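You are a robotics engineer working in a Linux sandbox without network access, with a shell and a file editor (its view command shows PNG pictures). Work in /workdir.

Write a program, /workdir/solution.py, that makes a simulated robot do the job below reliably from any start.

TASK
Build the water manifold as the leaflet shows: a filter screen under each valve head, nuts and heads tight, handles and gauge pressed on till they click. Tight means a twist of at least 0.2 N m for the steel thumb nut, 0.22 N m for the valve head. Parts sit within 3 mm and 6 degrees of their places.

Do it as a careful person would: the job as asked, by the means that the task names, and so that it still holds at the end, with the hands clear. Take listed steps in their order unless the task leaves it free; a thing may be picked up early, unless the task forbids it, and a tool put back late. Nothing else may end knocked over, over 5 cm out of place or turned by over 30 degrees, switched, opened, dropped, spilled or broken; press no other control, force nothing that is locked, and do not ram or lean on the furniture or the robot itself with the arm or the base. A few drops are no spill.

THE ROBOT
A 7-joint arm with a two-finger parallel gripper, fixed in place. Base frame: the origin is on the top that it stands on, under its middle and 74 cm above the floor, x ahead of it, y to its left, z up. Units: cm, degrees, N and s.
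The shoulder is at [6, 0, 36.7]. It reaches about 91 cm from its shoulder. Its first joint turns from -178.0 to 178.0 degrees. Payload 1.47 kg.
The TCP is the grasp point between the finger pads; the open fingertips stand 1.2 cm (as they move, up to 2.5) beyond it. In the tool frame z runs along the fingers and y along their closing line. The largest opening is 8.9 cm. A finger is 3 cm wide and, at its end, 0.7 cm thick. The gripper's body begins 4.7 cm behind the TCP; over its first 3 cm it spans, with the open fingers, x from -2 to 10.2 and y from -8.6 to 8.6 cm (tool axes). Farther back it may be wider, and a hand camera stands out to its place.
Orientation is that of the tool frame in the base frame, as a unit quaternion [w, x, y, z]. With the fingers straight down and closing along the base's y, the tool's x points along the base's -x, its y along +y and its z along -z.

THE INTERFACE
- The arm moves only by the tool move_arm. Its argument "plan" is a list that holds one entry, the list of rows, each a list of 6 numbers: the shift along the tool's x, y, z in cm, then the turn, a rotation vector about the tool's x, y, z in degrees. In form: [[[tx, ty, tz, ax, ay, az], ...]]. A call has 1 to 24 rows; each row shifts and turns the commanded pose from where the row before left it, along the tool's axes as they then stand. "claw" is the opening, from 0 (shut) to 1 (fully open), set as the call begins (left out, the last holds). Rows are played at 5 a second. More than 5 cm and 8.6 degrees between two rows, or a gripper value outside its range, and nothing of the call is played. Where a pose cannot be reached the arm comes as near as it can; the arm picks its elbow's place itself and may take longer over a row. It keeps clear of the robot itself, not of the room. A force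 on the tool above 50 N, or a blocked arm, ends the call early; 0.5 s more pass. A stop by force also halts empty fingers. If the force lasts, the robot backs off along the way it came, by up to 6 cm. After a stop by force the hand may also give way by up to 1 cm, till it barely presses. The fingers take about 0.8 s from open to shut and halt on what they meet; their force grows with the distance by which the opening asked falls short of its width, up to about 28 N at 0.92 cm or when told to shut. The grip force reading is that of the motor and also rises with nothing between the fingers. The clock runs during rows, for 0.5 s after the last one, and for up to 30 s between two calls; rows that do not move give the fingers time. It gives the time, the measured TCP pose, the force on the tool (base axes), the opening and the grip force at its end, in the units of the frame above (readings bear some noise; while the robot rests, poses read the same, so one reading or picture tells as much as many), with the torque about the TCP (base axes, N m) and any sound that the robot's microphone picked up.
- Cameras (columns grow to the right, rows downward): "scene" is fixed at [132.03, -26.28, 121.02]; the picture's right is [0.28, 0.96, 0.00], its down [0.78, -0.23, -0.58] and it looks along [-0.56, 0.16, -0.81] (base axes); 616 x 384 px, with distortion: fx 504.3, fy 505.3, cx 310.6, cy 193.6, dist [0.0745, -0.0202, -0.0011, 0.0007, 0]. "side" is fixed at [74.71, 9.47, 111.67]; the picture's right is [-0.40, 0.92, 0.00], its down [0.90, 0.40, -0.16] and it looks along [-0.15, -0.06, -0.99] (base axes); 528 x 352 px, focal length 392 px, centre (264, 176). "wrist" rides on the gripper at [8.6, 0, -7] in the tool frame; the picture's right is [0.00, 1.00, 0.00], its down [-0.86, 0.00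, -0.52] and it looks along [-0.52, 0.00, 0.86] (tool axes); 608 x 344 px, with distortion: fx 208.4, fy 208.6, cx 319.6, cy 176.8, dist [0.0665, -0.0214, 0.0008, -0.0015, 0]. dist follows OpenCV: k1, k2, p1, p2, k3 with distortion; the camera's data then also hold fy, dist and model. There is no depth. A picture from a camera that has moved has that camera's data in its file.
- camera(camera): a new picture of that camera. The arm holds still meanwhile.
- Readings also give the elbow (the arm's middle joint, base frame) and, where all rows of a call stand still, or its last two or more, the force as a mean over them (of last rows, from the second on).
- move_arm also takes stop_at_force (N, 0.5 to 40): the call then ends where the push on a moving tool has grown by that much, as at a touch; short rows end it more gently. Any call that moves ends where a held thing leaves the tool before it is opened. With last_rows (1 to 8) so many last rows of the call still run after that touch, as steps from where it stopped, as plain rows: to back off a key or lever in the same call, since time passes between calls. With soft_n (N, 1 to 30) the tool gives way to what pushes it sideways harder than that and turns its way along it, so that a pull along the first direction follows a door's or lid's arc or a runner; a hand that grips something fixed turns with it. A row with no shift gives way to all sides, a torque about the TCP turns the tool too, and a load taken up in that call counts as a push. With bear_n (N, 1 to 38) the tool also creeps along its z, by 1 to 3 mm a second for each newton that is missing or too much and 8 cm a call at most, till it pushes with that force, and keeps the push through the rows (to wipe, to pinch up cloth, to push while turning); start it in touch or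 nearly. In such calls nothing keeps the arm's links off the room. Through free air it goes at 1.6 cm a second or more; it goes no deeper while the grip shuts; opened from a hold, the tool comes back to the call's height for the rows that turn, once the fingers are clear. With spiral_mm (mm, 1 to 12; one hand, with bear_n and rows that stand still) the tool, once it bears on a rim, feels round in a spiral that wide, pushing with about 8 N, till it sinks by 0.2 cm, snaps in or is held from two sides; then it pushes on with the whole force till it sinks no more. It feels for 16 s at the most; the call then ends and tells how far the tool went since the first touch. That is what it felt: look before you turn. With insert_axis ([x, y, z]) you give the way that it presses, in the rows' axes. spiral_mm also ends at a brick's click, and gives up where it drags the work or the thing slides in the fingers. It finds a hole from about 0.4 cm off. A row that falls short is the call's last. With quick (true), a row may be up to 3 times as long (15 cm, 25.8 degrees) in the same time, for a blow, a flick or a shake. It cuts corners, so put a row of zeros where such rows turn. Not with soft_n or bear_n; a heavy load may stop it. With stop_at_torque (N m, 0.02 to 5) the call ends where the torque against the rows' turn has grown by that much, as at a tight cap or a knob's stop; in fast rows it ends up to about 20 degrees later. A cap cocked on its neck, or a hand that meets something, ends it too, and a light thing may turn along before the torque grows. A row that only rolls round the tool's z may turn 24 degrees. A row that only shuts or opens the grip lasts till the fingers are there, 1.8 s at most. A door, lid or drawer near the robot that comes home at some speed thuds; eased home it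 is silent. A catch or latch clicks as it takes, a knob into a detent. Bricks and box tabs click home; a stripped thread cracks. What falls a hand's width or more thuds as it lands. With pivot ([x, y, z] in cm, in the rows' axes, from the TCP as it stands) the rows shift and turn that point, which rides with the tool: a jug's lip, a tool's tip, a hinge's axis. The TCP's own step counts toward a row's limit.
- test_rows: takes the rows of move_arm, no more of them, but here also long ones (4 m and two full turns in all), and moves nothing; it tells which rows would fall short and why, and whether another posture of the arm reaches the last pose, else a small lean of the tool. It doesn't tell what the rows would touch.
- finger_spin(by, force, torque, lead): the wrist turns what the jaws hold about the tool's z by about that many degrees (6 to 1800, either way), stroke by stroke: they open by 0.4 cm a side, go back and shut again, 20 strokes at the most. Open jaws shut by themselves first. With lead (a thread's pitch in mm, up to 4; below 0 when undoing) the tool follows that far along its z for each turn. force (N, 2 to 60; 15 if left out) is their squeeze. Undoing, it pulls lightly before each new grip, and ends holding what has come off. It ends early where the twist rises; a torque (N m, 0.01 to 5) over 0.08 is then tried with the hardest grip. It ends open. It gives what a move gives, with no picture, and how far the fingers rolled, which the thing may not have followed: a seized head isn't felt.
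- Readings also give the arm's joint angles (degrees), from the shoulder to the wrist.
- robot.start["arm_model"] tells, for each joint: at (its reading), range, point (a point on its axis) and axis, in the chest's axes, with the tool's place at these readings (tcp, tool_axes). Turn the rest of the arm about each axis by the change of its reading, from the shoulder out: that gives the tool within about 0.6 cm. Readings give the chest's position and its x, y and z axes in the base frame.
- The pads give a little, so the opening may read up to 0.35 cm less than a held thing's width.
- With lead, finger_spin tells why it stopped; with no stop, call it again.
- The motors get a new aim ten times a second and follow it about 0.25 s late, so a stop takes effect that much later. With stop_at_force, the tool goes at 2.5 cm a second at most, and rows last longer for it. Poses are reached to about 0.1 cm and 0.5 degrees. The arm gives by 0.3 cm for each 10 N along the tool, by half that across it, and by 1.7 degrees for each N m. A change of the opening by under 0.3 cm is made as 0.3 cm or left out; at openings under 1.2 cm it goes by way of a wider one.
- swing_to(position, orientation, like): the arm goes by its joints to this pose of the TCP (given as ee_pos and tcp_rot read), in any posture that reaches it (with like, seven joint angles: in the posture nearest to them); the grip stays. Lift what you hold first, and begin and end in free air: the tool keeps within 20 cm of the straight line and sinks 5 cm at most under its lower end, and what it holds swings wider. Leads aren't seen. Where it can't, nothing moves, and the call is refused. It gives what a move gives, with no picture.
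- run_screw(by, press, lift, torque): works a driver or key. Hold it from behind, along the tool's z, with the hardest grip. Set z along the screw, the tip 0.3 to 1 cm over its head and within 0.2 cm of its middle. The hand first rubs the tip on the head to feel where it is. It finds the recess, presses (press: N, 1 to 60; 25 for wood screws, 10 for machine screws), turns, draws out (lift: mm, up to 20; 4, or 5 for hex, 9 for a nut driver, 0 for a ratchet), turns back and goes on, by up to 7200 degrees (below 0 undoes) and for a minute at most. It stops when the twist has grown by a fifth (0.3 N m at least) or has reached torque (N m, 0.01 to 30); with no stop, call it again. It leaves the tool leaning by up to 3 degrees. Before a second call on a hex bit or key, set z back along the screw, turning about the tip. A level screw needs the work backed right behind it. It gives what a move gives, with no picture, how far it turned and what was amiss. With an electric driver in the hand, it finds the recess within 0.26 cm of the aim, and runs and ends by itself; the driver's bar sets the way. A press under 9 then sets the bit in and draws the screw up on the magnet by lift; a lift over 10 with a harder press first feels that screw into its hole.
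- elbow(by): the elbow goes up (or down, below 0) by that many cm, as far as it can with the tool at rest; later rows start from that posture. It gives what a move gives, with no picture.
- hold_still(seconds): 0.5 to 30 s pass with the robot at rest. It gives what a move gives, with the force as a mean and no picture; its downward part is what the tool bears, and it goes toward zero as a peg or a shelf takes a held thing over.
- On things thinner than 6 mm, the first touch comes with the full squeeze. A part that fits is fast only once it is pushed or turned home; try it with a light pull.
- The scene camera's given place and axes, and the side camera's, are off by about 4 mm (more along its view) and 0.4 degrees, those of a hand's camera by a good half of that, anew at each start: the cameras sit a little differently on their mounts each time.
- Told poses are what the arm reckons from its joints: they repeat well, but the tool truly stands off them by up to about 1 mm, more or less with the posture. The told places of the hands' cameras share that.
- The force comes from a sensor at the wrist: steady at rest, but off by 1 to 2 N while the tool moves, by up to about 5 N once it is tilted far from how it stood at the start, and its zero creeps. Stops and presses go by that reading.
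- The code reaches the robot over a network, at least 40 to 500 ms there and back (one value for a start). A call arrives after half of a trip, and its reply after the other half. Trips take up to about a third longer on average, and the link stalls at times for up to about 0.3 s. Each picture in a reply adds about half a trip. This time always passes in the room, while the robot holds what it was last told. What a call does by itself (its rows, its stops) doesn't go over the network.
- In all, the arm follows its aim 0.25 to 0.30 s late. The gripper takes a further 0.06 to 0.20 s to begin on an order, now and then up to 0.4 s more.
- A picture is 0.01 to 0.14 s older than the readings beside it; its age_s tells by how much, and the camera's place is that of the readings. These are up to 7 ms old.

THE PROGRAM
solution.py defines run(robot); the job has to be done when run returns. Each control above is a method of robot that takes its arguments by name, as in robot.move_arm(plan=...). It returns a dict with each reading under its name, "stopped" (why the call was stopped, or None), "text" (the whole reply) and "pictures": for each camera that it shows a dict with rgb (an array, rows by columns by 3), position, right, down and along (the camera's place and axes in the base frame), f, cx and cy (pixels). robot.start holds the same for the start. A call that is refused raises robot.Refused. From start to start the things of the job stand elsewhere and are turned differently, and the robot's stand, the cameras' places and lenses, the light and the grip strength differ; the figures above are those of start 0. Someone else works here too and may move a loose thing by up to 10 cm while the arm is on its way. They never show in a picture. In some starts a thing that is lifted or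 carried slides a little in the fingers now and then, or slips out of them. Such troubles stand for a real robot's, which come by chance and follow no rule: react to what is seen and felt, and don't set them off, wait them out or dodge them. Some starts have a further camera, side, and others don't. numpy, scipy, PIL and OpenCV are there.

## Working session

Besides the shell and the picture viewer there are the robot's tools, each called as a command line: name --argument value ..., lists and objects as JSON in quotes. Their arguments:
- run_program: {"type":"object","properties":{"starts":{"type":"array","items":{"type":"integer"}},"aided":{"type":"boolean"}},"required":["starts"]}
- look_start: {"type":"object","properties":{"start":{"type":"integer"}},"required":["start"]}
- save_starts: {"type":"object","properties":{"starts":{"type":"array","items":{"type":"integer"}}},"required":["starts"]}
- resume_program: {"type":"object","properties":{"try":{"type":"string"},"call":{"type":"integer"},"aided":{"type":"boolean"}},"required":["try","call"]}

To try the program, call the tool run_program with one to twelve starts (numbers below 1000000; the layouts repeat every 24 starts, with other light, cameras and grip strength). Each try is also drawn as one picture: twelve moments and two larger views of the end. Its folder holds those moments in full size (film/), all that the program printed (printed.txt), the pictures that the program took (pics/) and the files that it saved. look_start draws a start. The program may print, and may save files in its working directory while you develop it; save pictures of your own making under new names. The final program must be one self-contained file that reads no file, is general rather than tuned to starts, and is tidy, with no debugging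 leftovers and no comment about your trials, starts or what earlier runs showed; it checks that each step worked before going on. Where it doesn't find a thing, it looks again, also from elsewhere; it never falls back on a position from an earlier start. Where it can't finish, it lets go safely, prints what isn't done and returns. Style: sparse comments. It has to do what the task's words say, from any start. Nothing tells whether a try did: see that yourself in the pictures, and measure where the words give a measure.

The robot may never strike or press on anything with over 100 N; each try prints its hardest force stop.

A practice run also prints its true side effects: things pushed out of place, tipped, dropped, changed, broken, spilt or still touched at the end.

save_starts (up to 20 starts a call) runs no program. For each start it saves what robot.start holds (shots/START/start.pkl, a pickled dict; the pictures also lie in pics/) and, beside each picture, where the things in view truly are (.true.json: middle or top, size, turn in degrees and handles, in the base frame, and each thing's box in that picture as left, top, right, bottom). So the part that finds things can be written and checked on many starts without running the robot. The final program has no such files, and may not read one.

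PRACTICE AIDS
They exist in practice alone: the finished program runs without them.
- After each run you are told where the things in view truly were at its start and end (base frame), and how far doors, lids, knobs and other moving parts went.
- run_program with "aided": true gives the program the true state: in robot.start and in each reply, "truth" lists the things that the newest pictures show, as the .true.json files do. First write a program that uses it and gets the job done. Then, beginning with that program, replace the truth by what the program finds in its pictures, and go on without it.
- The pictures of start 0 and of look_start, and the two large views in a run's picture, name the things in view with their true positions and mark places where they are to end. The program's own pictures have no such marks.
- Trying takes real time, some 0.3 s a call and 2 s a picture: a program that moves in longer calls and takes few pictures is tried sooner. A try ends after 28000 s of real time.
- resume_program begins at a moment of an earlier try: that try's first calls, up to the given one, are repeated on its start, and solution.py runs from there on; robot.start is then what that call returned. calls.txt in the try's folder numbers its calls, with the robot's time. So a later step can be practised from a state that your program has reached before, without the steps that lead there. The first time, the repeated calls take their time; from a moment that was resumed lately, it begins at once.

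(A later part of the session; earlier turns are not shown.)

```bash
cd /workdir && cat src/p0_base.py src/p2_fit.py src/p3_find.py
```

```text
"""Builds the water manifold: bars, clamp bars, nuts, screens, valve heads, handles, gauge.

Units are cm, degrees and N. A pose is a 4 x 4 matrix in the base frame.
"""
import collections
import contextlib
import functools
import itertools
import operator

import cv2
import numpy as np
from scipy import ndimage, optimize
from scipy.spatial.transform import Rotation

X, Y, Z = np.eye(3)


class Trouble(Exception):
    """A step did not work out; it may be tried again."""


class Displaced(Trouble):
    """The bracket isn't where it was."""


class Hopeless(Exception):
    """The job can't be carried on."""


# ---------------------------------------------------------------- geometry

def length(v):
    return np.sqrt(np.einsum("...i,...i", v, v))


def unit(v):
    v = np.asarray(v, float)
    return v / np.maximum(length(v), 1e-12)[..., None]


def turn(axis, degrees):
    return cv2.Rodrigues(np.radians(degrees) * unit(axis))[0]


def pose(position=(0, 0, 0), rotation=None):
    T = np.eye(4)
    T[:3, 3] = position
    if rotation is not None:
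        T[:3, :3] = rotation
    return T


def flat_pose(x, y, z, yaw):
    return pose((x, y, z), turn(Z, yaw))


def frame(z, x_hint):
    z = unit(z)
    y = unit(np.cross(z, x_hint))
    return np.column_stack([np.cross(y, z), y, z])


def inverse(T):
    return pose(-T[:3, :3].T @ T[:3, 3], T[:3, :3].T)


def apply(T, points):
    return np.asarray(points, float) @ T[:3, :3].T + T[:3, 3]


def apply_each(poses, points):
    return points @ np.swapaxes(poses[..., :3, :3], -1, -2) + poses[..., None, :3, 3]


def shifted(T, by):
    return pose(T[:3, 3] + by, T[:3, :3])


def nudged(T, twist):
    """T moved by twist[:3] and turned about its own origin by twist[3:] (radians)."""
    return pose(T[:3, 3] + twist[:3], cv2.Rodrigues(np.array(twist[3:], float))[0] @ T[:3, :3])


def rotvec(R):
    return Rotation.from_matrix(R).as_rotvec()


def rolled(degrees):
    return pose(rotation=turn(X, degrees))


def roll_of(T):
    return np.degrees(np.arctan2(T[2, 1], T[2, 2]))


def twist_between(A, B):
    return np.r_[B[:3, 3] - A[:3, 3], rotvec(B[:3, :3] @ A[:3, :3].T)]


def distance(A, B):
    return float(np.linalg.norm(A[:3, 3] - B[:3, 3]))


def angle(a, b):
    return float(np.degrees(np.arccos(np.clip(unit(a) @ unit(b), -1, 1))))


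def rotation_onto(a, b):
    axis = np.cross(a, b)
    return turn(axis if np.linalg.norm(axis) > 1e-9 else X, angle(a, b))


def heading(v):
    return float(np.degrees(np.arctan2(v[1], v[0])))


def wrap(degrees, period=360):
    return (degrees + period / 2) % period - period / 2


class Solid:
    """A convex body between two polygons of equally many corners."""

    def __init__(self, low, high, smooth=False, colour=None):
        self.corners = np.vstack([low, high]).astype(float)
        self.smooth = smooth
        self.colour = colour

    def at(self, T):
        low, high = np.split(apply(T, self.corners), 2)
        return Solid(low, high, self.smooth, self.colour)


def box(x0, x1, y0, y1, z0, z1, colour=None):
    ring = [(x0, y0), (x1, y0), (x1, y1), (x0, y1)]
    return Solid([(*p, z0) for p in ring], [(*p, z1) for p in ring], colour=colour)


def drum(radius, z0, z1, colour=None, sides=24, top=None, phase=0):
    a = np.radians(phase + 360 * np.arange(sides) / sides)
    ring = np.c_[np.cos(a), np.sin(a), np.zeros(sides)]
    return Solid(ring * radius + Z * z0, ring * (top or radius) + Z * z1, sides > 8, colour)


class Shape:
    """A union of convex solids, with their faces and edges."""

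    def __init__(self, *solids):
        self.solids = solids
        normals, offsets, starts, ends, sides, sharp = [], [], [], [], [], []
        for solid in solids:
            low, high = np.split(solid.corners, 2)
            n, first = len(low), len(offsets)
            low_next, high_next = np.roll(low, -1, 0), np.roll(high, -1, 0)
            caps = [np.cross(r[n // 3] - r[0], r[2 * n // 3] - r[0]) for r in (low, high)]
            normal = unit(np.vstack([np.cross(low_next - low, high - low), caps]))
            anchor = np.vstack([low, low[0], high[0]])
            normal *= np.sign(np.sum(normal * (anchor - solid.corners.mean(0)), 1))[:, None]
            starts.append(first)
            normals.extend(normal)
            offsets.extend(np.sum(normal * anchor, 1))
            for i in range(n):
                ends += [(low[i], high[i]), (low[i], low_next[i]), (high[i], high_next[i])]
                sides += [(first + i, first + j) for j in ((i - 1) % n, n, n + 1)]
                sharp += [not solid.smooth, True, True]
        self.normals, self.offsets = np.array(normals), np.array(offsets)
        self.starts, self.ends = np.array(starts), np.array(ends)
        self.sides, self.sharp = np.array(sides), np.array(sharp)
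        self.corners = np.vstack([s.corners for s in solids])
        self.radius = float(np.linalg.norm(self.corners, axis=1).max())

    def gap(self, points):
        """Lower bound of each point's distance from the shape; below 0 inside."""
        heights = points @ self.normals.T - self.offsets
        return np.maximum.reduceat(heights, self.starts, axis=-1).min(-1)

    def hides(self, eye, points, shrink=0.015):
        if len(points) * len(self.offsets) > 2e5:
            return np.concatenate([self.hides(eye, half) for half in np.array_split(points, 2)])
        rate = (points - eye) @ self.normals.T
        rate[np.abs(rate) < 1e-9] = 1e-9
        t = (self.offsets - shrink - self.normals @ eye) / rate
        enter = np.maximum.reduceat(np.where(rate < 0, t, 0), self.starts, axis=1)
        leave = np.minimum.reduceat(np.where(rate > 0, t, 1), self.starts, axis=1)
        return (enter < leave).any(1)

    def along_edges(self, edges, spacing):
        """Evenly spread samples of these edges, as edge numbers and fractions."""
        lengths = length(self.ends[edges, 1] - self.ends[edges, 0])
        total = np.cumsum(lengths)
        marks = np.arange(spacing / 2, total[-1], spacing)
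        k = np.searchsorted(total, marks)
        return edges[k], 1 - (total[k] - marks) / lengths[k]

    def edge_points(self, edges, fraction):
        a, b = self.ends[edges, 0], self.ends[edges, 1]
        return a + (b - a) * fraction[:, None], unit(b - a)

    def visible_edges(self, eye, spacing):
        front = (self.normals @ eye > self.offsets)[self.sides]
        drawn = (front[:, 0] != front[:, 1]) | (self.sharp & front.any(1))
        edges, fraction = self.along_edges(np.flatnonzero(drawn), spacing)
        seen = ~self.hides(eye, self.edge_points(edges, fraction)[0])
        return edges[seen], fraction[seen]

    def wire(self, spacing):
        return self.edge_points(*self.along_edges(np.flatnonzero(self.sharp), spacing))[0]

    def cloud(self):
        return self.wire(0.4)


def tip_depth(gap):
    """How far the fingertips stand beyond the TCP at this opening."""
    return float(np.sqrt(5.5 ** 2 - (gap / 2 - 0.9) ** 2) - 2.99)


def slab(x, y0, y1, z):
    return [(-x, y0, z), (x, y0, z), (x, y1, z), (-x, y1, z)]


def finger_solids(gap):
    tip, inner = tip_depth(gap), gap / 2
    one = [box(-1.55, 1.55, inner, inner + 0.7, tip - 1.7, tip),
           Solid(slab(1.55, inner, inner + 1.25, tip - 4.1), slab(1.55, inner, inner + 1.0, tip - 1.7)),
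           Solid(slab(1.6, inner + 0.2, inner + 3.4, tip - 6.9), slab(1.6, inner + 0.2, inner + 1.9, tip - 3.8)),
           Solid(slab(1.6, 1.2, 5.6, -9.0), slab(1.6, inner + 0.3, inner + 3.9, tip - 5.6))]
    return one + [s.at(flat_pose(0, 0, 0, 180)) for s in one]


class View:
    """A picture with its camera's pose and lens."""

    def __init__(self, picture, tool=None, gap=None):
        self.rgb = np.ascontiguousarray(picture["rgb"])
        axes = np.column_stack([picture[k] for k in ("right", "down", "along")])
        self.told = pose(picture["position"], frame(axes[:, 2], axes[:, 0]))
        self.pose = self.told
        self.focal = np.array([picture["f"], picture.get("fy", picture["f"])])
        self.centre = np.array([picture["cx"], picture["cy"]])
        self.dist = np.array(picture.get("dist", np.zeros(5)), float)
        self.tool = tool
        self.size = np.array(self.rgb.shape[1::-1])
        self.clear = np.zeros(self.rgb.shape[:2], np.uint8)
        self.clear[3:-3, 3:-3] = 1
        if tool is not None:
            self.clear[-20:] = 0
            for solid in finger_solids(gap):
                self.fill(self.clear, apply(tool, solid.corners), 0)
            self.clear = cv2.erode(self.clear, np.ones((7, 7), np.uint8))

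    @property
    def eye(self):
        return self.pose[:3, 3]

    def tones(self):
        return np.log(self.rgb.astype(np.float32) + 60)

    def project(self, points):
        local = (np.asarray(points, float) - self.eye) @ self.pose[:3, :3]
        flat = local[..., :2] / np.maximum(local[..., 2:], 0.5)
        x, y = flat[..., 0], flat[..., 1]
        r2 = np.minimum(x * x + y * y, 3.2)
        k1, k2, p1, p2, k3 = self.dist
        radial = 1 + r2 * (k1 + r2 * (k2 + r2 * k3))
        bent = np.stack([x * radial + 2 * p1 * x * y + p2 * (r2 + 2 * x * x),
                         y * radial + 2 * p2 * x * y + p1 * (r2 + 2 * y * y)], -1)
        return bent * self.focal + self.centre

    def rays(self, pixels):
        bent = (np.asarray(pixels, float).reshape(-1, 1, 2) - self.centre) / self.focal
        flat = cv2.undistortPoints(bent, np.eye(3), self.dist).reshape(-1, 2)
        return unit(np.c_[flat, np.ones(len(flat))]) @ self.pose[:3, :3].T

    def on_level(self, pixels, z):
        rays = self.rays(pixels)
        return self.eye + rays * ((z - self.eye[2]) / np.minimum(rays[:, 2:], -1e-3))

    def fill(self, canvas, points, value):
        pixels = np.clip(self.project(points), -3000, 3000)
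        hull = cv2.convexHull(np.round(pixels * 8).astype(np.int32))
        cv2.fillConvexPoly(canvas, hull, value, shift=3)

    def shows(self, pixels):
        u, v = np.moveaxis(np.clip(np.round(pixels), 0, self.size - 1).astype(int), -1, 0)
        return self.clear[v, u] > 0

    def scale(self, point):
        """Pixels per cm at this point."""
        return self.focal[0] / max((point - self.eye) @ self.pose[:3, 2], 3.0)


def sample(image, pixels):
    pixels = np.asarray(pixels, np.float32)
    return cv2.remap(image, pixels[..., 0], pixels[..., 1], cv2.INTER_LINEAR, borderMode=cv2.BORDER_REPLICATE)


# ---------------------------------------------------------------- fitting shapes to pictures

def outline(view, shape, T, others=(), spacing=1.5):
    """Visible edge samples of a shape: local points, pixels and pixel normals."""
    edges, fraction = shape.visible_edges(apply(inverse(T), view.eye), spacing / view.scale(T[:3, 3]))
    local, tangent = shape.edge_points(edges, fraction)
    points = apply(T, local)
    pixels = view.project(points)
    run = view.project(apply(T, local + 0.05 * tangent)) - pixels
    keep = view.shows(pixels) & (np.linalg.norm(run, axis=1) > 0.012 * view.scale(T[:3, 3]))
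    for other, place in others:
        back = inverse(place)
        keep &= ~other.hides(apply(back, view.eye), apply(back, points))
    outline.last = edges[keep], fraction[keep]  #DEV
    return local[keep], pixels[keep], unit(run[keep])[:, ::-1] * (1, -1)


def find_edges(view, pixels, normals, reach, faint=0.14):
    """The likeliest step in colour along each normal: where it lies and how clear it is."""
    steps = np.arange(-np.ceil(reach) - 1, np.ceil(reach) + 1.01, 0.5)
    line = pixels[:, None] + normals[:, None] * steps[:, None]
    side = 0.7 * normals[:, None, ::-1] * (1, -1)
    left, right = sample(view.tones, line - side), sample(view.tones, line + side)
    slope = length((left + right)[:, 2:] - (left + right)[:, :-2]) / 2
    askew = length(left - right)[:, 2:-2]
    before, middle, after = slope[:, :-2], slope[:, 1:-1], slope[:, 2:]
    offset = steps[2:-2] + 0.25 * (before - after) / np.minimum(before - 2 * middle + after, -1e-6)
    clarity = middle ** 2 / (middle ** 2 + faint ** 2 + 2 * askew ** 2) * ((middle >= before) & (middle > after))
    best = np.argmax(clarity * middle ** 0.3 * np.exp(-np.minimum((offset / reach) ** 2, 30)), 1)
    rows = np.arange(len(best))
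    return np.clip(offset[rows, best], -2 * reach, 2 * reach), clarity[rows, best]


def match_edges(view, shape, T, reach, others=()):
    local, pixels, normals = outline(view, shape, T, others)
    if not len(local):
        return local, pixels, normals, np.zeros(0)
    offset, clarity = find_edges(view, pixels, normals, reach)
    return local, pixels + normals * offset[:, None], normals, clarity


def edge_errors(view, T, marks):
    local, pixels, normals, _ = marks
    return np.sum((view.project(apply(T, local)) - pixels) * normals, 1)


def robust_step(errors, x, weights, spread, slack):
    """Gauss-Newton steps on errors(x), with x held to about +-slack."""
    base = errors(x)
    J = np.column_stack([(errors(x + d) - base) / 1e-4 for d in 1e-4 * np.eye(len(x))])
    prior = np.diag((2.0 / np.asarray(slack, float)) ** 2)
    step = np.zeros(len(x))
    for _ in range(4):
        w = weights / (1 + ((base + J @ step) / spread) ** 2)
        step = -np.linalg.solve(J.T @ (J * w[:, None]) + prior, J.T @ (w * base) + prior @ x)
    return x + step


def fit(views, shape, place, slack, others=(), reaches=(4, 3, 2, 1.5, 1.2)):
    """The pose place(x) at which the shape's edges lie best on those in the views."""
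    x = np.zeros(len(slack))
    for reach in reaches:
        marks = [match_edges(v, shape, place(x), reach, others) for v in views]

        def errors(trial):
            T = place(trial)
            return np.concatenate([edge_errors(v, T, m) for v, m in zip(views, marks)])

        x = robust_step(errors, x, np.concatenate([m[3] for m in marks]), 0.4 * reach, slack)
    return place(x)


def sliding(T):
    """Poses that differ from T by a level shift and a turn about the vertical."""
    return lambda x: nudged(T, np.array([x[0], x[1], 0, 0, 0, x[2]]))


def refit(views, shape, T, others=(), cm=0.6, degrees=20, **options):
    slack = [cm] * 3 + [np.radians(degrees)] * 3
    return fit(views, shape, functools.partial(nudged, T), slack, others, **options)


def edge_support(view, shape, T, others=()):
    """For each visible edge sample, how clearly the picture has an edge there."""
    _, pixels, normals = outline(view, shape, T, others)
    if not len(pixels):
        return np.zeros(0)
    offset, clarity = find_edges(view, pixels, normals, 2)
    weighted = normals.T * clarity
    shift = np.linalg.solve(weighted @ normals + np.eye(2), weighted @ offset)
    offset, clarity = find_edges(view, pixels + shift, normals, 1.5, faint=0.07)
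    return clarity * np.exp(-(offset / 0.8) ** 2)


def support(views, shape, T, others=()):
    """The share of the shape's outline that lies on edges in the views."""
    return float(np.concatenate([edge_support(v, shape, T, others) for v in views] + [[0]]).mean())


# ---------------------------------------------------------------- finding the bracket and the leaflet

def ramp(value, low, high):
    return np.clip((value - low) / (high - low), 0, 1)


def level_grid(xs, ys, z):
    return np.stack([*np.meshgrid(xs, ys), np.full((len(ys), len(xs)), z)], -1)


def log_colours(view):
    return np.log(cv2.GaussianBlur(view.rgb.astype(np.float32), (0, 0), 0.6) + 8)


def spot_bracket(views):
    """The bracket's rough pose, from its red and blue stripes; None if they don't show."""
    xs, ys = np.arange(-30, 100, 0.5), np.arange(-85, 85, 0.5)
    grid = level_grid(xs, ys, 1.7)
    maps = []
    for view in views:
        pixels = view.project(grid)
        r, g, b = np.moveaxis(sample(log_colours(view), pixels), -1, 0) * view.shows(pixels)
        maps.append((ramp(r - g - np.abs(g - b), 0.15, 0.5), ramp(b - r, 0.2, 0.55)))
    best = (0.4, None)
    offsets = level_grid(*[np.arange(-14, 14.1, 0.5)] * 2, 0)
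    for yaw in range(0, 360, 4):
        local = offsets @ turn(Z, yaw)
        stripes = [(np.abs(local[..., 0]) < 8.5) & (np.abs(local[..., 1] - y) < 1.2) for y in (BAR_Y, -BAR_Y)]
        plate = (np.abs(local[..., 0]) < 11) & (np.abs(local[..., 1]) < 8)
        kernels = [s / s.sum() - 1.5 * (plate & ~s) / (plate & ~s).sum() for s in stripes]
        score = np.zeros(grid.shape[:2])
        for colours in maps:
            red, blue = (np.maximum(cv2.filter2D(c, -1, k), 0) for c, k in zip(colours, kernels))
            score += red * blue
        row, column = np.unravel_index(score.argmax(), score.shape)
        if score[row, column] > best[0]:
            best = (score[row, column], flat_pose(xs[column], ys[row], 0, yaw))
    return best[1]


def place_bracket(views, guesses, shape=BRACKET):
    starts = [T @ pose((x, y, 0)) for T in guesses for x in np.arange(-2.4, 2.5, 0.8) for y in (-0.4, 0.4)]
    fits = [fit(views, shape, sliding(T), [3, 3, 0.2], reaches=(8, 5, 3)) for T in starts]
    return max(fits, key=lambda T: support(views, shape, T))


def calibrate(views, bracket):
    """The hand camera's error of mounting and the bracket's pose, fitted together."""
    def settle(x):
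        error = nudged(np.eye(4), x[3:])
        for view in views:
            view.pose = view.told @ error
        return error, sliding(bracket)(x)

    x = np.zeros(9)
    for reach in (7, 5, 4, 3, 2, 1.5, 1.2, 1.2):
        marks = [match_edges(v, BRACKET, settle(x)[1], reach) for v in views]

        def errors(trial):
            T = settle(trial)[1]
            return np.concatenate([edge_errors(v, T, m) for v, m in zip(views, marks)])

        x = robust_step(errors, x, np.concatenate([m[3] for m in marks]), 0.4 * reach,
                        [3, 3, 0.2] + [0.5] * 3 + [0.012] * 3)
    return settle(x)


def mat_colours(view, bench):
    """The picture's log colours relative to those of the mat."""
    colours = log_colours(view)
    spots = level_grid(np.arange(-41, 41.1, 1), np.arange(-17, 13.1, 1), MAT_TOP)
    pixels = view.project(apply(bench, spots))
    bare = view.shows(pixels) & ((np.abs(spots[..., 0]) > 15) | (np.abs(spots[..., 1]) > 11))
    return colours - np.median(sample(colours, pixels)[bare] if bare.sum() > 20 else colours.reshape(-1, 3), 0)


def find_leaflet(views, bench, former=None):
    """The pose of the leaflet's stand: a pale, printed board that rises from the wooden top."""
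    across = np.linspace(-19.5, 19.5, 9)
    board = [(x, 15.1 * s, 0.4 + 26.1 * s) for x in across for s in (0.03, 0.15, 0.4, 0.7, 0.95)]
    wood = [(x, -1.2, 0) for x in across] + [(x, y, 0) for x in (-22.5, 22.5) for y in (-1, 0, 1)]
    weights = np.r_[np.full(len(board), 1 / len(board)), np.full(len(wood), -1 / len(wood))]
    pale = [ramp(c[..., 2] - c[..., 0], 0.05, 0.2) * ramp(c[..., 1], -1.0, -0.6)
            for c in (mat_colours(v, bench) for v in views)]

    def paleness(points):
        """For each view: 0.5 where the points look pale, -0.5 where they don't, 0 where they don't show."""
        pixels = [v.project(points) for v in views]
        return np.array([(sample(image, p) - 0.5) * v.shows(p) for v, image, p in zip(views, pale, pixels)])

    def shown(T):
        face = paleness(apply(T, board)[None])
        edges = sum(edge_support(v, LEAFLET, T).sum() / v.scale(T[:3, 3]) for v in views)
        return edges * (0.5 + face.sum() / (np.count_nonzero(face) + 1)) ** 2 / (1 + abs(T[2, 3]) / 12)

    def fitted(T):
        slack = [5, 5, 0.03 if T[2, 3] < 1 else 0.3, 1e-5, 1e-5, 0.2]
        return fit(views, LEAFLET, functools.partial(nudged, T), slack, reaches=(8, 6, 4, 3, 2, 1.5))

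    yaws, guesses = np.arange(-36, 37, 3), [] if former is None else [former]
    for height in (0, 3.5):
        spots = level_grid(np.arange(-50, 50, 1.5), np.arange(-2, 38, 1.0), height).reshape(-1, 1, 3)
        score = np.array([paleness(apply(bench, spots + (board + wood) @ turn(Z, yaw).T)).sum(0) @ weights
                          for yaw in yaws])
        for _ in range(6):
            i, j = np.unravel_index(score.argmax(), score.shape)
            score[np.ix_(np.abs(yaws - yaws[i]) < 5, length(spots - spots[j])[:, 0] < 2.5)] = -9
            guesses.append(bench @ flat_pose(*spots[j, 0], yaws[i]))
    best = max(map(fitted, guesses), key=shown)
    return max((fitted(best @ pose((x, 0, 0))) for x in range(-10, 11, 2)), key=shown)
```

```bash
cd /workdir && cat src/p6_grasp.py
```

```text
# ---------------------------------------------------------------- choosing grips and places

ABOVE = 5.0
STEEP = -np.cos(np.radians(69))
PITCHES = np.arange(-180, 180, 7.5)
YAWS = range(0, 360, 15)
SPARE_OPENING = {2.4: 0, 1.6: 0.3, 1.0: 1.2, 0.6: 3}  # cm beyond the part's width: cost
Grasp = collections.namedtuple("Grasp", "cost tool hold width opening joints goal")
Placing = collections.namedtuple("Placing", "cost pose joints")
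Goal = collections.namedtuple("Goal", "poses costs final")


def fingertips(*openings, heights=(0,)):
    return np.array([(x, side * (gap / 2 + y), tip_depth(gap) - up) for up in heights for gap in openings
                     for x in (-1.5, -0.5, 0.5, 1.5) for side in (-1, 1) for y in (0, 0.7 + 0.35 * up)])


def overhung(tools):
    return STAND.gap(tools[..., :3, 3] + ABOVE * Z) < 8


def way_out(tools):
    """Poses on the way from grips to where the hand waits: above them, or behind where the robot's stand is near."""
    lifted = pose(1.5 * Z) @ tools
    return lifted, np.where(overhung(tools)[..., None, None], lifted @ pose(-4 * Z), pose(ABOVE * Z) @ tools)


@functools.lru_cache(None)
def pad_grips(kind):
    """Tool poses in the part's frame that close along its y, a row for each pitch, and how poor each hold is."""
    low, high = kind.band
    tip = tip_depth(kind.width)
    offsets = list(itertools.product(np.linspace(-1.5, 1.5, 13), np.arange(-0.4, 1.3, 0.1)))
    grips = np.array([[pose((low + high) / 2 * Z, turn(Y, pitch) @ downward(0)) @ pose((across, 0, depth - tip))
                       for across, depth in offsets] for pitch in PITCHES])
    band = apply_each(np.linalg.inv(grips), np.outer(np.linspace(low, high, 20), Z))
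    margin = np.minimum(1.5 - np.abs(band[..., 0]), tip - band[..., 2])
    cover = ramp(margin, 0, 0.15).mean(-1)
    costs = 4 * (1 - cover) ** 1.5 + 2 * ramp(-margin.max(-1), -0.9, 0) ** 2 + np.abs(offsets) @ (0.4, 0.1)
    return grips, np.where(cover * (high - low) > 0.45, costs, np.inf)


def stances(thing, exact):
    """Ways to set the jaws: (the part's pose once they have shut, the grip's place on the part, cost)."""
    T, kind = thing.pose, thing.kind
    if kind.long:
        face = kind.face(T)
        slides = {0: 0, 2: 0.5, 4.5: 1.5} if kind is CLAMPS else {2.6: 0} if face else {0: 0, 1: 2.5, 2: 6}
        turns = [(0, 0)] if exact else [(0, roll) for roll in (0, -8, 8, -16, 16)]
        if kind is CLAMPS and not exact:
            turns += itertools.product((-45, -32, -18, 18, 32, 45), (-8, 0, 8))
        return [(nudged(T @ pose(way * x * X), np.r_[[0] * 5, np.radians(yaw)]) @ pose(-way * x * X),
                 pose(way * x * X, turn(X, roll - face) @ turn(Z, spin)), cost + (roll / 11) ** 2 + abs(yaw) / 10)
                for yaw, roll in turns for spin in (0, 180)
                for x, cost in slides.items() for way in ((1, -1) if x else (1,))]
    level = heading(T[2, :2]) if abs(T[2, 2]) < 0.98 else 0
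    ends = [T, T @ pose(rotation=turn(Z, level) @ turn(Y, 180) @ turn(Z, -level))] if kind is SCREENS else [T]
    on_corners = kind is HEADS and T[2, 2] > 0.98
    return [(end, flat_pose(0, 0, 0, level + spin), on_corners * abs(wrap(spin, 60)) / 6)
            for end in ends for spin in YAWS]


def span_between_jaws(thing, tool):
    """The opening at which the jaws would first touch the part; a clamp bar may lie askew between them."""
    sine = min(abs(tool[:3, 1] @ thing.pose[:3, 0]), 0.9) * thing.kind.long
    return (thing.kind.width + 3.1 * sine) / np.sqrt(1 - sine ** 2)


def pinches(thing):
    """Grips from above on a part's outermost points, however it lies: (cost, tool pose, width)."""
    for yaw, lean in itertools.product(range(0, 360, 10), (0, -15, 15)):
        R = downward(yaw) @ turn(Y, lean)
        points = apply(thing.pose, thing.kind.shape.cloud) @ R
        width, y = np.ptp(points[:, 1]), points[:, 1]
        ends = np.array([points[y < y.min() + 0.1].mean(0), points[y > y.max() - 0.1].mean(0)])
        skew = angle(ends[1] - ends[0], Y)
        for across, depth in itertools.product((0, -0.5, 0.5, -1, 1), (0.45, 0.9)):
            margin = min(depth, 1.5 - abs(across) - np.ptp(ends[:, 0]) / 2)
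            if skew < 28 and margin > 0.3:
                tcp = (ends[:, 0].mean() + across, ends[:, 1].mean(), ends[:, 2].max() + depth - tip_depth(width))
                yield skew / 8 + 1 / margin, pose(R @ tcp, R), width


def squaring(kind, hold):
    """The turn of a round part about its axis after which the jaws close along its y."""
    return np.eye(4) if kind.long else flat_pose(0, 0, 0, -90 - heading(hold[1, :2]))


def likeness(tools, tool):
    """Near 1 for tool poses whose fingers stand like those of the given one, else near 0."""
    sines = [length(np.cross(tools[:, :3, i], tool[:3, i])) for i in (1, 2)]
    return np.exp(-length(tools[:, :3, 3] - tool[:3, 3]) / 2 - 3 * sines[0] - sines[1])


def tightness(gap):
    return np.where(gap < 0.08, np.inf, 4 * np.maximum(0, 0.8 - gap) ** 2 + 0.3 * np.maximum(0, 2 - gap))


def grazing(gaps):
    return np.where(gaps > 0.1, 1.3 * ramp(-gaps, -0.3, -0.1), np.inf)


class Planner:
    """Chooses how to take a part so that it can also be put where it has to go."""

    def __init__(self, arm, scene):
        self.arm, self.kin, self.scene = arm, arm.kin, scene

    def postures_above(self, tools):
        """Postures a little above these tool poses, and their costs; infinite where either is out of reach."""
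        joints, usable = self.kin.postures(tools)
        above, reached = self.kin.solve(way_out(tools)[1], joints, rounds=8)
        costs = awkwardness(joints) + 2 * ramp(tools[:, 2, 2], -1, 0) + 2 * ramp(tools[:, 2, 2], -0.58, STEEP)
        costs += ramp(-tools[:, 2, 0], 0.1, 0.6)  # the camera comes low
        costs += tightness(np.minimum(*(self.scene.arm_gaps(*self.kin.links(q)) for q in (joints, above))) - 0.7)
        return above, np.where(usable & reached & (np.abs(above - joints).max(1) < 30), costs, np.inf)

    def crowding(self, tool, opening, cloud):
        way = np.array([tool, *way_out(tool)])
        cost = tightness(min(self.scene.hand_gap(T, opening, cloud) for T in way))
        # The robot keeps off its own stand as if the hand were wide open.
        own = STAND.gap(apply_each(way, hand_model(WIDEST)[1])).min()
        return cost + 8 * ramp(-own, -1.6, -0.5) if own > 0.5 else np.inf

    def placing(self, thing, hold, goal, start):
        """The best of the goal's poses for a part that is held so; None if none will do."""
        kind = thing.kind
        poses = goal.poses @ squaring(kind, hold)
        tools = poses @ inverse(hold)
        joints, costs = self.postures_above(tools)
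        costs += goal.costs + joint_time(joints, start) / 5
        if goal.final and kind.thread:
            costs += np.abs(joints[:, 6] + 50) / 25
        best = None
        for i in np.argsort(costs):
            if costs[i] >= (best.cost if best else np.inf):
                break
            cloud = self.scene.cloud(poses[i, :3, 3], (thing,))
            cost = costs[i] + self.crowding(tools[i], kind.width + 1.4, cloud)
            if cost < (best.cost if best else np.inf):
                best = Placing(cost, poses[i], joints[i])
        return best

    def seat_goal(self, kind, seat):
        yaws = YAWS if not kind.long else (0, 180) if kind is CLAMPS else (0,)
        height = kind.rim - 0.35 if kind is SCREENS else kind.entered
        return Goal(np.array([seat @ flat_pose(0, 0, height, yaw) for yaw in yaws]), 0, True)

    def free_spots(self, thing):
        """Bare places on the mat that the arm reaches with ease."""
        spots = level_grid(np.arange(MAT_SPAN[0] + 5, MAT_SPAN[1] - 4.9, 1.5),
                           np.arange(MAT_SPAN[2] + 5, MAT_SPAN[3] - 3.9, 1.5), MAT_TOP).reshape(-1, 3)
        inset, exposed = MAT_SPAN[1] - np.abs(spots[:, 0]), ramp(TABLE_EDGE - spots[:, 1], -20, -8)
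        spots = apply(self.scene.bench, spots)
        bodies = self.scene.bodies((thing,)) + [(LEAFLET_STAND, self.scene.leaflet)]
        room = np.min([shape.gap(apply(inverse(T), spots + 0.4 * Z)) for shape, T in bodies], 0)
        room = np.minimum(room, inset + 2) - thing.kind.shape.radius
        reach = length((spots - SHOULDER)[:, :2])
        costs = (12 * ramp(-room, -6, 0) ** 2 + 10 * ramp(np.abs(reach - 50), 8, 22) ** 2
                 + length(spots - thing.pose[:3, 3]) / 40 + 1.5 * exposed + 50 * (room < 0.5))
        costs += sum(3 * (length(spots - bump) < 7) for bump in self.scene.bumps)
        chosen = []
        for ranking, most in ((costs, 2), (costs + 9 * self.crosses(thing, spots), 3)):
            for i in np.argsort(ranking)[:150]:
                if len(chosen) < most and costs[i] < costs.min() + 4 and all(length(spots[i] - s) > 7 for s in chosen):
                    chosen.append(spots[i])
        return chosen

    def crosses(self, thing, spots):
        """For each spot, whether the part's way there leads over the bracket."""
        ways = apply(inverse(self.scene.bracket), np.linspace(thing.pose[:3, 3], spots, 20))
        return (np.abs(ways[..., :2]) < (13.5, 9.5)).all(-1).any(0)

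    def rest_goal(self, thing, tilt, cost):
        """Poses on the bare mat with the part's axis tilted so far; a bar keeps the face that it lay on."""
        shape, face = thing.kind.shape, thing.kind.face(thing.pose)
        rests = resting([tilt], YAWS) @ turn(X, face)
        poses = np.array([pose(spot - (shape.corners @ R[2]).min() * Z, R)
                          for spot in self.free_spots(thing) for R in rests])
        costs = cost + 1.5 * self.crosses(thing, poses[:, :3, 3])
        costs += [tightness(self.scene.gap(apply(T, shape.cloud) + 0.8 * Z, (thing,))) for T in poses]
        if face:
            ahead = level_grid(np.linspace(-1, 1, 9) * shape.radius, (-3, -5, -7), 0)
            costs += [4 * (self.scene.gap(apply(T @ rolled(-face), ahead), (thing,)) < 0.6) for T in poses]
        return Goal(poses, costs + (self.raising_costs(thing, poses) if abs(tilt) > 45 else 0), False)

    def raising_costs(self, thing, poses):
        """How hard it would be to stand the part up from each of these lying poses."""
        costs = []
        for lean, camera in ((55, Z), (35, -Z)):
            ways = [turn(np.cross(Z, T[:3, 2]), lean) @ -Z for T in poses]
            tools = np.array([pose(T[:3, 3] - 2.5 * way + 0.5 * Z, frame(way, camera)) for T, way in zip(poses, ways)])
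            costs.append([cost if np.isinf(cost) else
                          cost + self.crowding(tool, thing.kind.width + 1.6, self.scene.cloud(tool[:3, 3], (thing,)))
                          for tool, cost in zip(tools, self.postures_above(tools)[1])])
        return np.minimum(np.min(costs, 0), 10)

    def grasp(self, thing, goal):
        """The best grasp with which the part can be brought to one of the goal's poses; None if there is none."""
        kind = thing.kind
        grips, poor = pad_grips(kind)
        uneven = np.ptp(self.scene.ground(thing.pose[:3, 3] + level_grid((-6, 0, 6), (-6, 0, 6), 0))) > 1
        tips = apply_each(grips, fingertips(kind.width, kind.width + 1.6, heights=np.arange(0, 0.1 + 2 * uneven, 0.4)))
        placed = goal.poses[0] @ rolled(-kind.face(thing.pose))
        if goal.final:
            poor = np.where(tips[..., 2].min(-1) >= kind.floor, poor, np.inf)
        else:
            poor = poor + grazing(apply(placed, tips)[..., 2].min(-1) - MAT_TOP)
        poor = np.where((placed @ grips)[..., 2, 2] < STEEP, poor, np.inf)
        if goal.final and kind.thread:
            poor = np.where((PITCHES == 0)[:, None] & (np.abs(grips[..., 0, 3]) < 0.01), poor, np.inf)
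        options, on_bench = [], inverse(self.scene.bench)
        for T, place, cost in stances(thing, goal.final):
            for row in np.flatnonzero(((T @ place @ grips[:, 0])[:, 2, 2] < STEEP) & np.isfinite(poor).any(1)):
                cells = np.flatnonzero(np.isfinite(poor[row]))
                costs = poor[row, cells] + grazing(BENCH.gap(apply(on_bench @ T @ place, tips[row, cells])).min(-1))
                if np.isfinite(costs.min()):
                    grip = place @ grips[row, cells[costs.argmin()]]
                    options.append((cost + costs.min(), T @ grip, inverse(grip)))
        return self.best_grasp(thing, goal, *map(np.array, zip(*options))) if options else None

    def best_grasp(self, thing, goal, costs, tools, holds):
        joints, awkward = self.postures_above(tools)
        costs = costs + awkward + 4 * np.abs(tools[:, 2, 1]) + 5 * sum(likeness(tools, T) for T in thing.missed)
        cloud = self.scene.cloud(thing.pose[:3, 3], (thing,))
        picks = []
        for i in np.argsort(costs):
            if np.isinf(costs[i]) or len(picks) >= 60:
                break
            span = span_between_jaws(thing, tools[i])
            openings = ((min(span + spare, WIDEST), cost) for spare, cost in SPARE_OPENING.items())
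            cost, opening = min((cost + self.crowding(tools[i], gap, cloud), gap) for gap, cost in openings)
            if span > thing.kind.width + 0.5:
                cost += tightness(self.scene.gap(apply(tools[i] @ holds[i], thing.kind.shape.cloud) + Z, (thing,)))
            if np.isfinite(cost):
                picks.append(Grasp(costs[i] + cost, tools[i], holds[i], thing.kind.width, opening, joints[i], goal))
        placed = ((pick, self.placing(thing, pick.hold, goal, pick.joints)) for pick in sorted(picks, key=cost_of))
        whole = (pick._replace(cost=pick.cost + placing.cost) for pick, placing in placed if placing)
        return min(itertools.islice(whole, 8), key=cost_of, default=None)

    def plan(self, thing, seat):
        """A grasp that takes the part to its seat, or else to a better pose on the mat; None if there is none."""
        kind = thing.kind
        grasp = None if kind.face(thing.pose) else self.grasp(thing, self.seat_goal(kind, seat))
        detours = {0: 5} if kind.long else {0: 5, 12: 7, -12: 7, 90: 11, -90: 11, 112: 14, -112: 14}
        for tilt, cost in detours.items():
            if (grasp is None or grasp.cost > cost + 4) and (kind is not GAUGES or abs(tilt) > 45):
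                other = self.grasp(thing, self.rest_goal(thing, tilt, cost))
                grasp = min(filter(None, (grasp, other)), key=cost_of, default=None)
        return grasp if grasp or kind.long else self.fishing(thing)

    def fishing(self, thing):
        """A pinch that gets a hemmed-in part out onto the bare mat; None if there is none."""
        scene, kind, options = self.scene, thing.kind, list(pinches(thing))
        if not options:
            return None
        costs, tools, widths = map(np.array, zip(*options))
        joints, awkward = self.postures_above(tools)
        costs += awkward + 5 * sum(likeness(tools, T) for T in thing.missed)
        cloud, picks = scene.cloud(thing.pose[:3, 3], (thing,)), []
        for i in np.flatnonzero(np.isfinite(costs)):
            tips = apply(tools[i], fingertips(widths[i], 1.8))
            picks += [(costs[i] + cost + self.crowding(tools[i], widths[i] + spare, cloud), i, widths[i] + spare)
                      for spare, cost in SPARE_OPENING.items() if min(tips[:, 2] - scene.ground(tips)) > 0.1]
        cost, i, opening = min(picks, default=(np.inf, 0, 0))
        if np.isinf(cost):
            return None
        hold, R = inverse(tools[i]) @ thing.pose, thing.pose[:3, :3]
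        rests = np.array([pose(spot - (kind.shape.corners @ R[2]).min() * Z, turn(Z, yaw) @ R)
                          for spot in self.free_spots(thing) for yaw in YAWS])
        goal = Goal(rests @ inverse(squaring(kind, hold)), 0, False)
        return Grasp(cost, tools[i], hold, widths[i], opening, joints[i], goal)

    def dragging(self, thing):
        """How to draw a hemmed-in part to a freer place with the shut fingertips on its top; None if it can't be."""
        scene, points = self.scene, apply(thing.pose, thing.kind.shape.cloud)
        cloud = scene.cloud(thing.pose[:3, 3], (thing,))
        top = points[points[:, 2] > points[:, 2].max() - 0.15].mean(0)
        beside = cloud[cloud[:, 2] > points[:, 2].min() + 0.8]

        def room(shift):
            if min(scene.gap(points + share * shift + 0.3 * Z, (thing,)) for share in np.linspace(0.2, 1, 5)) < -0.05:
                return 0
            place = thing.pose[:3, 3] + shift
            return length((beside - place)[:, :2]).min(initial=scene.furniture_gaps(place + 10 * Z) / 2)

        shifts = sorted((far * turn(Z, way) @ X for far in range(1, 7) for way in YAWS), key=room, reverse=True)
        tools = np.array([pose(top, downward(yaw)) @ pose((across, aside, -tip_depth(0)))
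                          for yaw in YAWS for across in (0, -1, 1) for aside in (0, -0.5, 0.5)])
        joints, costs = self.postures_above(tools)
        costs += length(tools[:, :2, 3] - top[:2]) + [self.crowding(tool, 0, cloud) for tool in tools]
        for shift in (s for s in shifts[:20] if room(s) > room(0 * s) + 0.2):
            for i in np.argsort(costs)[:np.isfinite(costs).sum()]:
                if all(scene.hand_gap(T, 0, cloud) > 0.1 for T in straight(tools[i], shifted(tools[i], shift), 0.7)):
                    return joints[i], tools[i], shift
        return None


cost_of = operator.attrgetter("cost")
```

```bash
cd /workdir && cat src/p45_detect.py src/p46_fallen.py
```

```text
# ---------------------------------------------------------------- finding the loose parts

LIKELY, SURE = 0.22, 0.48  # shares of an outline that lie on edges in the pictures
LEAST_MERIT = 0.006
Match = collections.namedtuple("Match", "merit support kind pose")
NOTHING = Match(0, 0, None, None)
merit = operator.attrgetter("merit")
DOUBT = {"steel": 0.3, "white": 0.35, "brown": 0.3}


def paint_match(colours, paint):
    """How well log colours, taken relative to the mat's, agree with a paint: 0 to 1."""
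    r, g, b = np.moveaxis(colours, -1, 0)
    if paint == "red":
        return ramp(r - g - np.maximum(g - b, 0), 0.25, 0.5)
    if paint == "blue":
        return ramp(b - r, 0.6, 0.85)
    if paint == "brass":
        return ramp(g - b, 0.14, 0.3)
    if paint == "brown":
        return ramp(r - g, 0.09, 0.15) * ramp(g - r, -0.45, -0.3)
    if paint == "black":
        return ramp(-g, 0.5, 0.9) * ramp(b - g, -0.2, -0.05)
    if paint == "hole":
        return ramp(-g, 0.3, 0.9)
    pale = ramp(b - r, 0.1, 0.2) * ramp(r - b, -0.85, -0.6)
    if paint == "mesh":
        return ramp(0.3 * pale - g, 0.15, 0.5) * ramp(b - g, -0.2, -0.05)
    if paint == "steel":
        return np.maximum(pale, 0.6 * ramp(-g, 0.2, 0.7) * ramp(b - g, -0.2, -0.05)) * ramp(g, -1.6, -1.2)
    return pale * (ramp(g, -0.45, -0.2) if paint == "white" else ramp(g, -1.4, -1))


class Sighting:
    """A view, with those of its pixels set aside that known things explain."""

    def __init__(self, view, scene):
        self.view, self.colours = view, mat_colours(view, scene.bench)
        self.free = view.clear.copy()
        self.wooden = np.ones_like(self.free)
        coarse = level_grid(np.arange(0.5, view.size[0], 2), np.arange(0.5, view.size[1], 2), 0)[..., :2]
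        beneath = apply(inverse(scene.bench), view.on_level(coarse, 0))[:, 1].reshape(coarse.shape[:2])
        self.wooden[cv2.resize(beneath, view.size) < TABLE_EDGE + 0.25] = 0
        for shape, T in scene.furniture() + scene.bodies():
            self.explain(shape, T)

    def explain(self, shape, T):
        covered = np.zeros_like(self.free)
        for solid in shape.solids:
            self.view.fill(covered, apply(T, solid.corners), 1 if solid is BRACKET.solids[0] else 2)
        covered = cv2.dilate(covered, np.ones((5, 5), np.uint8))
        self.wooden[covered > 0] = 0
        self.free[covered > 1] = 0

    def evidence(self, points, paints):
        """For each paint: how well the pixels at these points match it, and whether they can tell."""
        pixels = self.view.project(points)
        colours, free, wooden = (sample(image, pixels) for image in (self.colours, self.free, self.wooden))
        return [(paint_match(colours, p), free if p in ("red", "blue", "brass", "hole") else free * wooden)
                for p in paints]

    def worth(self, point, radius):
        """How much this view tells about a place."""
        pixels = self.view.project(point + level_grid(*[np.linspace(-0.6, 0.6, 5) * radius] * 2, 0))
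        steep = unit(self.view.eye - point)[2]
        return sample(self.free, pixels).mean() * ramp(steep, 0.4, 0.7) / np.linalg.norm(self.view.eye - point)


def likely_spots(sightings, scene, kind):
    """Places where the kind's paint shows in most views, the likeliest first."""
    grid = apply(scene.bench, level_grid(np.arange(-70, 64, 0.5), np.arange(TABLE_EDGE - 1, 36, 0.5), 0))
    grid[..., 2] = scene.ground(grid)
    heat = 0
    for rise in (1.3, min(np.ptp(kind.shape.corners[:, 2]), 4)):
        total, weight = 0, 0.3
        for sighting in sightings:
            (match, telling), = sighting.evidence(grid + rise * Z, [kind.paint])
            share = telling * np.minimum(30 / np.linalg.norm(sighting.view.eye - grid, axis=2), 1.2) ** 4
            total, weight = total + share * match, weight + share
        heat = np.maximum(heat, (total / weight) ** 2)
    blur = min(kind.shape.radius, 5) * 0.7
    heat = ndimage.gaussian_filter(heat, blur) - 0.7 * ndimage.gaussian_filter(heat, 2.5 * blur)
    peaks = (heat == ndimage.maximum_filter(heat, int(3 * blur) | 1)) & (heat > 0.02) & (STAND.gap(grid + 8 * Z) > 0)
    return grid[peaks][np.argsort(-heat[peaks])]


class Patch:
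    """The best views of one place, laid flat on a level through it, to match painted outlines against."""

    def __init__(self, sightings, kind, spot, span):
        self.shape, self.centre = kind.shape, spot + 1.2 * Z
        self.step = np.clip(self.shape.radius / 12, 0.14, 0.4)
        self.half = int((self.shape.radius + 2) / self.step)
        self.span = int(span / self.step)
        self.paints = list(dict.fromkeys(s.colour for s in self.shape.solids))
        marks = self.step * np.arange(-self.half - self.span, self.half + self.span + 1)
        worth = [s.worth(self.centre, self.shape.radius) for s in sightings]
        self.sightings = [sightings[i] for i in np.argsort(worth)[:-5:-1] if worth[i] > 0.3 * max(worth)]
        self.views, self.maps = [s.view for s in self.sightings], []
        doubts = [DOUBT.get(p, 0.5) for p in self.paints] + [0]
        for sighting in self.sightings:
            found = sighting.evidence(self.centre + level_grid(marks, marks, 0), self.paints + [kind.paint])
            layers = [(match - doubt) * telling for (match, telling), doubt in zip(found, doubts)]
            self.maps.append(np.float32(np.dstack(layers) * unit(sighting.view.eye - self.centre)[2]))

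    def template(self, eye, T):
        canvas = np.zeros((2 * self.half + 1, 2 * self.half + 1, len(self.paints) + 1), np.float32)
        layers = np.eye(canvas.shape[2])
        facing = np.sign((eye - T[:3, 3]) @ T[:3, 2])
        hulls = []
        for solid in sorted(self.shape.solids, key=lambda s: (s.corners[:, 2] * facing).max()):
            rays = apply(T, solid.corners) - eye
            flat = (eye + rays * (self.centre[2] - eye[2]) / rays[:, 2:] - T[:3, 3])[:, :2]
            hulls.append((cv2.convexHull(np.int32((flat / self.step + self.half) * 8 + 0.5)), solid.colour))
        cv2.polylines(canvas, [h for h, _ in hulls], True, -0.5 * layers[-1], 5, shift=3)
        for hull, paint in hulls:
            cv2.fillConvexPoly(canvas, hull, layers[self.paints.index(paint)] * (1 + 3 * (paint == "hole")), shift=3)
        return canvas

    def scores(self, T):
        """The area that the pose explains, less the area that speaks against it, for each level shift."""
        total = sum(cv2.matchTemplate(m, self.template(v.eye, T), cv2.TM_CCORR) for v, m in zip(self.views, self.maps))
        return total * self.step ** 2 / len(self.views)

    def best_shift(self, T):
        _, score, _, cell = cv2.minMaxLoc(self.scores(T))
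        return score, shifted(T, np.r_[(np.array(cell) - self.span) * self.step, 0])

    def score(self, T):
        cell = (T[:2, 3] - self.centre[:2]) / self.step + self.span
        return sample(self.scores(T), cell[None, None]).item()


def holes_shown(sightings, shape, T):
    """Above 0 where the holes that should be in sight look dark, below 0 where they don't."""
    holes = np.array([s.corners.mean(0) for s in shape.solids if s.colour == "hole"]).reshape(-1, 3)
    total = 0
    for sighting in sightings if len(holes) else ():
        eye = apply(inverse(T), sighting.view.eye)
        (dark, telling), = sighting.evidence(apply(T, holes)[None], ["hole"])
        total += np.sum((dark - 0.4) * telling * ~shape.hides(eye, holes)) * ramp(abs(unit(eye)[2]), 0.3, 0.6)
    return np.clip(total / len(sightings), -0.4, 0.4)


def recognise(sightings, scene, kind, spot, guesses=()):
    """The likeliest pose of a part of this kind near a spot."""
    shape = kind.shape
    for span in ([shape.radius, 1.6] if kind.long else [shape.radius]):
        patch = Patch(sightings, kind, spot, span)
        if not patch.views:
            return NOTHING
        marks = np.linspace(-1, 1, 3) * min(shape.radius + 0.5, 4)
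        levels = np.unique(scene.ground(spot + level_grid(marks, marks, 0)))
        trials = [patch.best_shift(pose((*spot[:2], level - (shape.corners @ R[2]).min()), R))
                  for R in kind.rests for level in levels]
        trials.sort(key=lambda t: -t[0])
        spot = np.r_[trials[0][1][:2, 3], spot[2]]
    others = scene.near(spot, shape.radius + 3)

    def rated(T, odds):
        edges = support(patch.views, shape, T, others)
        afloat = scene.gap(apply(T, shape.cloud))
        odds *= np.exp(2 * holes_shown(patch.sightings, shape, T)) / (1 + (afloat / 0.6) ** 2)
        return Match(odds * patch.score(T) * edges ** 3, edges, kind, T)

    def settled(T):
        level = fit(patch.views, shape, functools.partial(nudged, T), [0.6, 0.6, 0.2, 1e-3, 1e-3, 0.4], others,
                    reaches=(3, 2, 1.5))
        free = refit(patch.views, shape, level, others, reaches=(2.5, 1.5, 1.2))
        return max(rated(level, 1.25), rated(free, 1), key=merit)

    best, begun = max([NOTHING, *map(settled, guesses)], key=merit), []
    for score, T in trials:
        alike = [S for S in begun if np.allclose(S[2], T[2], atol=0.01)]
        sure = best.support > SURE
        if score <= 0.3 * trials[0][0] or len(begun) >= (5 if sure or best.support < LIKELY else 12):
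            break
        if len(alike) < (2 if sure else 8) and all(angle(T[:3, 2], S[:3, 2]) > 30 for S in alike):
            begun.append(T)
            best = max(best, settled(T), key=merit)
    if kind is CLAMPS and best.kind:
        other = settled(best.pose @ rolled(90 * (not kind.face(best.pose)) - roll_of(best.pose)))
        best = max(best, other, key=lambda m: m.merit * np.exp(4 * holes_shown(patch.sightings, shape, m.pose)))
    elif kind.long and best.support > 0.12 and (best.support < SURE or abs(roll_of(best.pose)) > 10):
        upright = best.pose @ rolled(-roll_of(best.pose))
        for T, roll in itertools.product((upright, upright @ HALF_TURN), (*kind.faces, ON_OUTLETS)):
            best = max(best, settled(T @ rolled(roll)), key=merit)
    tilt = 8 if kind.long else 18
    for axis, degrees in ((Y, tilt), (Y, -tilt), (X, tilt), (X, -tilt), (Z, 1.4 * tilt)):
        if best.support > LIKELY and (best.support < SURE or len(levels) > 1):
            best = max(best, settled(best.pose @ pose(rotation=turn(axis, degrees))), key=merit)
    return best


def find_missing(views, scene, families=FAMILIES, least=LIKELY, tries=8):
    """Adds to the scene those parts that it lacks and the views show."""
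    families = [f for f in families if any(map(scene.lacks, f))]
    sightings = [Sighting(v, scene) for v in views if families]
    for family in families:
        tried = {}
        while wanted := [k for k in family if scene.lacks(k)]:
            best = NOTHING
            for spot in likely_spots(sightings, scene, wanted[0])[:tries]:
                if tuple(spot) not in tried:
                    tried[tuple(spot)] = [recognise(sightings, scene, k, spot) for k in wanted]
                best = max(best, *(m for m in tried[tuple(spot)] if m.kind in wanted), NOTHING, key=merit)
                if best.support > SURE:
                    break
            if best.support < least or best.merit < LEAST_MERIT:
                break
            scene.things.append(Thing(best.kind, best.pose))
            scene.things[-1].info = best.merit, best.support, []  #DEV
            for sighting in sightings:
                sighting.explain(best.kind.shape, best.pose)
            tried = {s: m for s, m in tried.items() if length(s - best.pose[:3, 3]) > 3 * best.kind.shape.radius}


# ---------------------------------------------------------------- finding a part that fell onto the work

def sector(normals):
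    return np.round(np.arctan2(normals[..., 1], normals[..., 0]) * 8 / np.pi).astype(int) % 8


def new_edges(view, scene):
    """For eight directions, how near each pixel lies to an edge that no known thing accounts for."""
    slopes = np.stack(np.gradient(cv2.GaussianBlur(view.tones, (0, 0), 0.6), axis=(1, 0)), -1)
    slope = np.take_along_axis(slopes, length(slopes).argmax(2)[..., None, None], 2)[:, :, 0]
    edges = cv2.Canny(*np.int16(1000 * np.moveaxis(slope, 2, 0)), 14, 28, L2gradient=True) & view.clear
    for label in LABELS:
        view.fill(edges, apply(scene.bracket, label.corners), 0)
    known, bodies = np.zeros((8, *edges.shape), bool), scene.near(scene.bracket[:3, 3], 25)
    for shape, T in bodies:
        _, pixels, normals = outline(view, shape, T, bodies)
        known[(sector(normals), *np.round(pixels).astype(int).T[::-1])] = True
    new = (sector(slope) == np.arange(8)[:, None, None]) & (edges > 0) & ~ndimage.maximum_filter(known, 3, mode="wrap")
    new = ndimage.maximum_filter(new, (3, 1, 1), mode="wrap")
    near = np.exp(-np.array([cv2.distanceTransform(np.uint8(~n), cv2.DIST_L2, 3) for n in new]) ** 2 / 6)
    return near - ndimage.uniform_filter(near, (1, 25, 25))


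def landing_places(scene, kind, spot, span):
    """For many attitudes of a part, the places round a spot where it would come to lie."""
    step = 0.35
    half, inner = int((span + kind.shape.radius + 1) / step), int(span / step)
    ground = spot * (1, 1, 0) + level_grid(*[step * np.arange(-half, half + 1)] * 2, 0)
    ground[..., 2] = scene.ground(ground)
    tops, cloud = ground[..., 2].copy(), scene.cloud(ground[half, half])
    cells = np.clip(np.round((cloud - spot)[:, 1::-1] / step).astype(int) + half, 0, 2 * half)
    np.maximum.at(tops, tuple(cells.T), cloud[:, 2])
    if kind.long:
        attitudes = [R @ turn(X, roll) for R in resting(range(-42, 43, 7), FINE[:30]) for roll in (0, 45)]
    else:
        attitudes = resting([0, 180], kind.yaws) + resting(range(30, 180, 30), ROUND)
    for R in attitudes:
        points = kind.shape.wire(0.7) @ R.T
        firsts = np.round(points[:, 1::-1] / step).astype(int) + half - inner
        low = ground[half - inner:half + inner, half - inner:half + inner] - points[:, 2].min() * Z
        high = np.max([tops[i:i + 2 * inner, j:j + 2 * inner] - z for (i, j), z in zip(firsts, points[:, 2])], 0)
        yield R, np.vstack([low, np.dstack([low[..., :2], high])]).reshape(-1, 3)


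def trace_fallen(views, scene, kind, spot, span):
    """The pose near a spot in which a part of this kind best accounts for the new edges in the views."""
    if not views or kind in (HOT, COLD):
        return NOTHING
    shape, maps = kind.shape, [new_edges(v, scene) for v in views]
    others = scene.near(spot, 20)

    def novelty(T, places, others=()):
        total, count = 0, 1
        for view, near in zip(views, maps):
            local, _, normals = outline(view, shape, T, others, spacing=2 + shape.radius)
            pixels = view.project(places[:, None] + local @ T[:3, :3].T)
            u, v = np.moveaxis(np.clip(np.round(pixels), 0, view.size - 1).astype(int), -1, 0)
            total, count = total + near[sector(normals), v, u].sum(1), count + len(local)
        return total / count

    def best_place(R, places):
        scores = novelty(pose(places.mean(0), R), places)
        return scores.max(), pose(places[scores.argmax()], R)

    def rated(T, odds):
        edges = support(views, shape, T, others)
        seen, whole = (sum(len(outline(v, shape, T, hiding)[0]) for v in views) for hiding in (others, ()))
        odds *= ramp(seen / (whole + 1), 0.2, 0.7) / (1 + (scene.gap(apply(T, shape.cloud)) / 0.5) ** 2)
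        return Match(odds * novelty(T, T[None, :3, 3], others)[0] * edges * shape.radius, edges, kind, T)

    def settled(T):
        level = fit(views, shape, functools.partial(nudged, T), [0.6, 0.6, 0.3, 1e-3, 1e-3, 0.4], others, (3, 2, 1.5))
        return max(rated(level, 1.15), rated(refit(views, shape, T, others, reaches=(3, 2, 1.5, 1.2)), 1), key=merit)

    trials = sorted(itertools.starmap(best_place, landing_places(scene, kind, spot, span)), key=lambda t: -t[0])
    best = max((settled(T) for _, T in trials[:10]), key=merit)
    best = max(best, settled(best.pose @ rolled(90 if kind.long else 180)), key=merit)
    note('   traced', kind.name, best.merit / shape.radius, best.support, apply(inverse(scene.bracket), best.pose[:3, 3]), best.pose[2, :3])  #DEV
    trace_fallen.best = best  #DEV
    return best if best.merit > 0.115 * shape.radius else NOTHING
```

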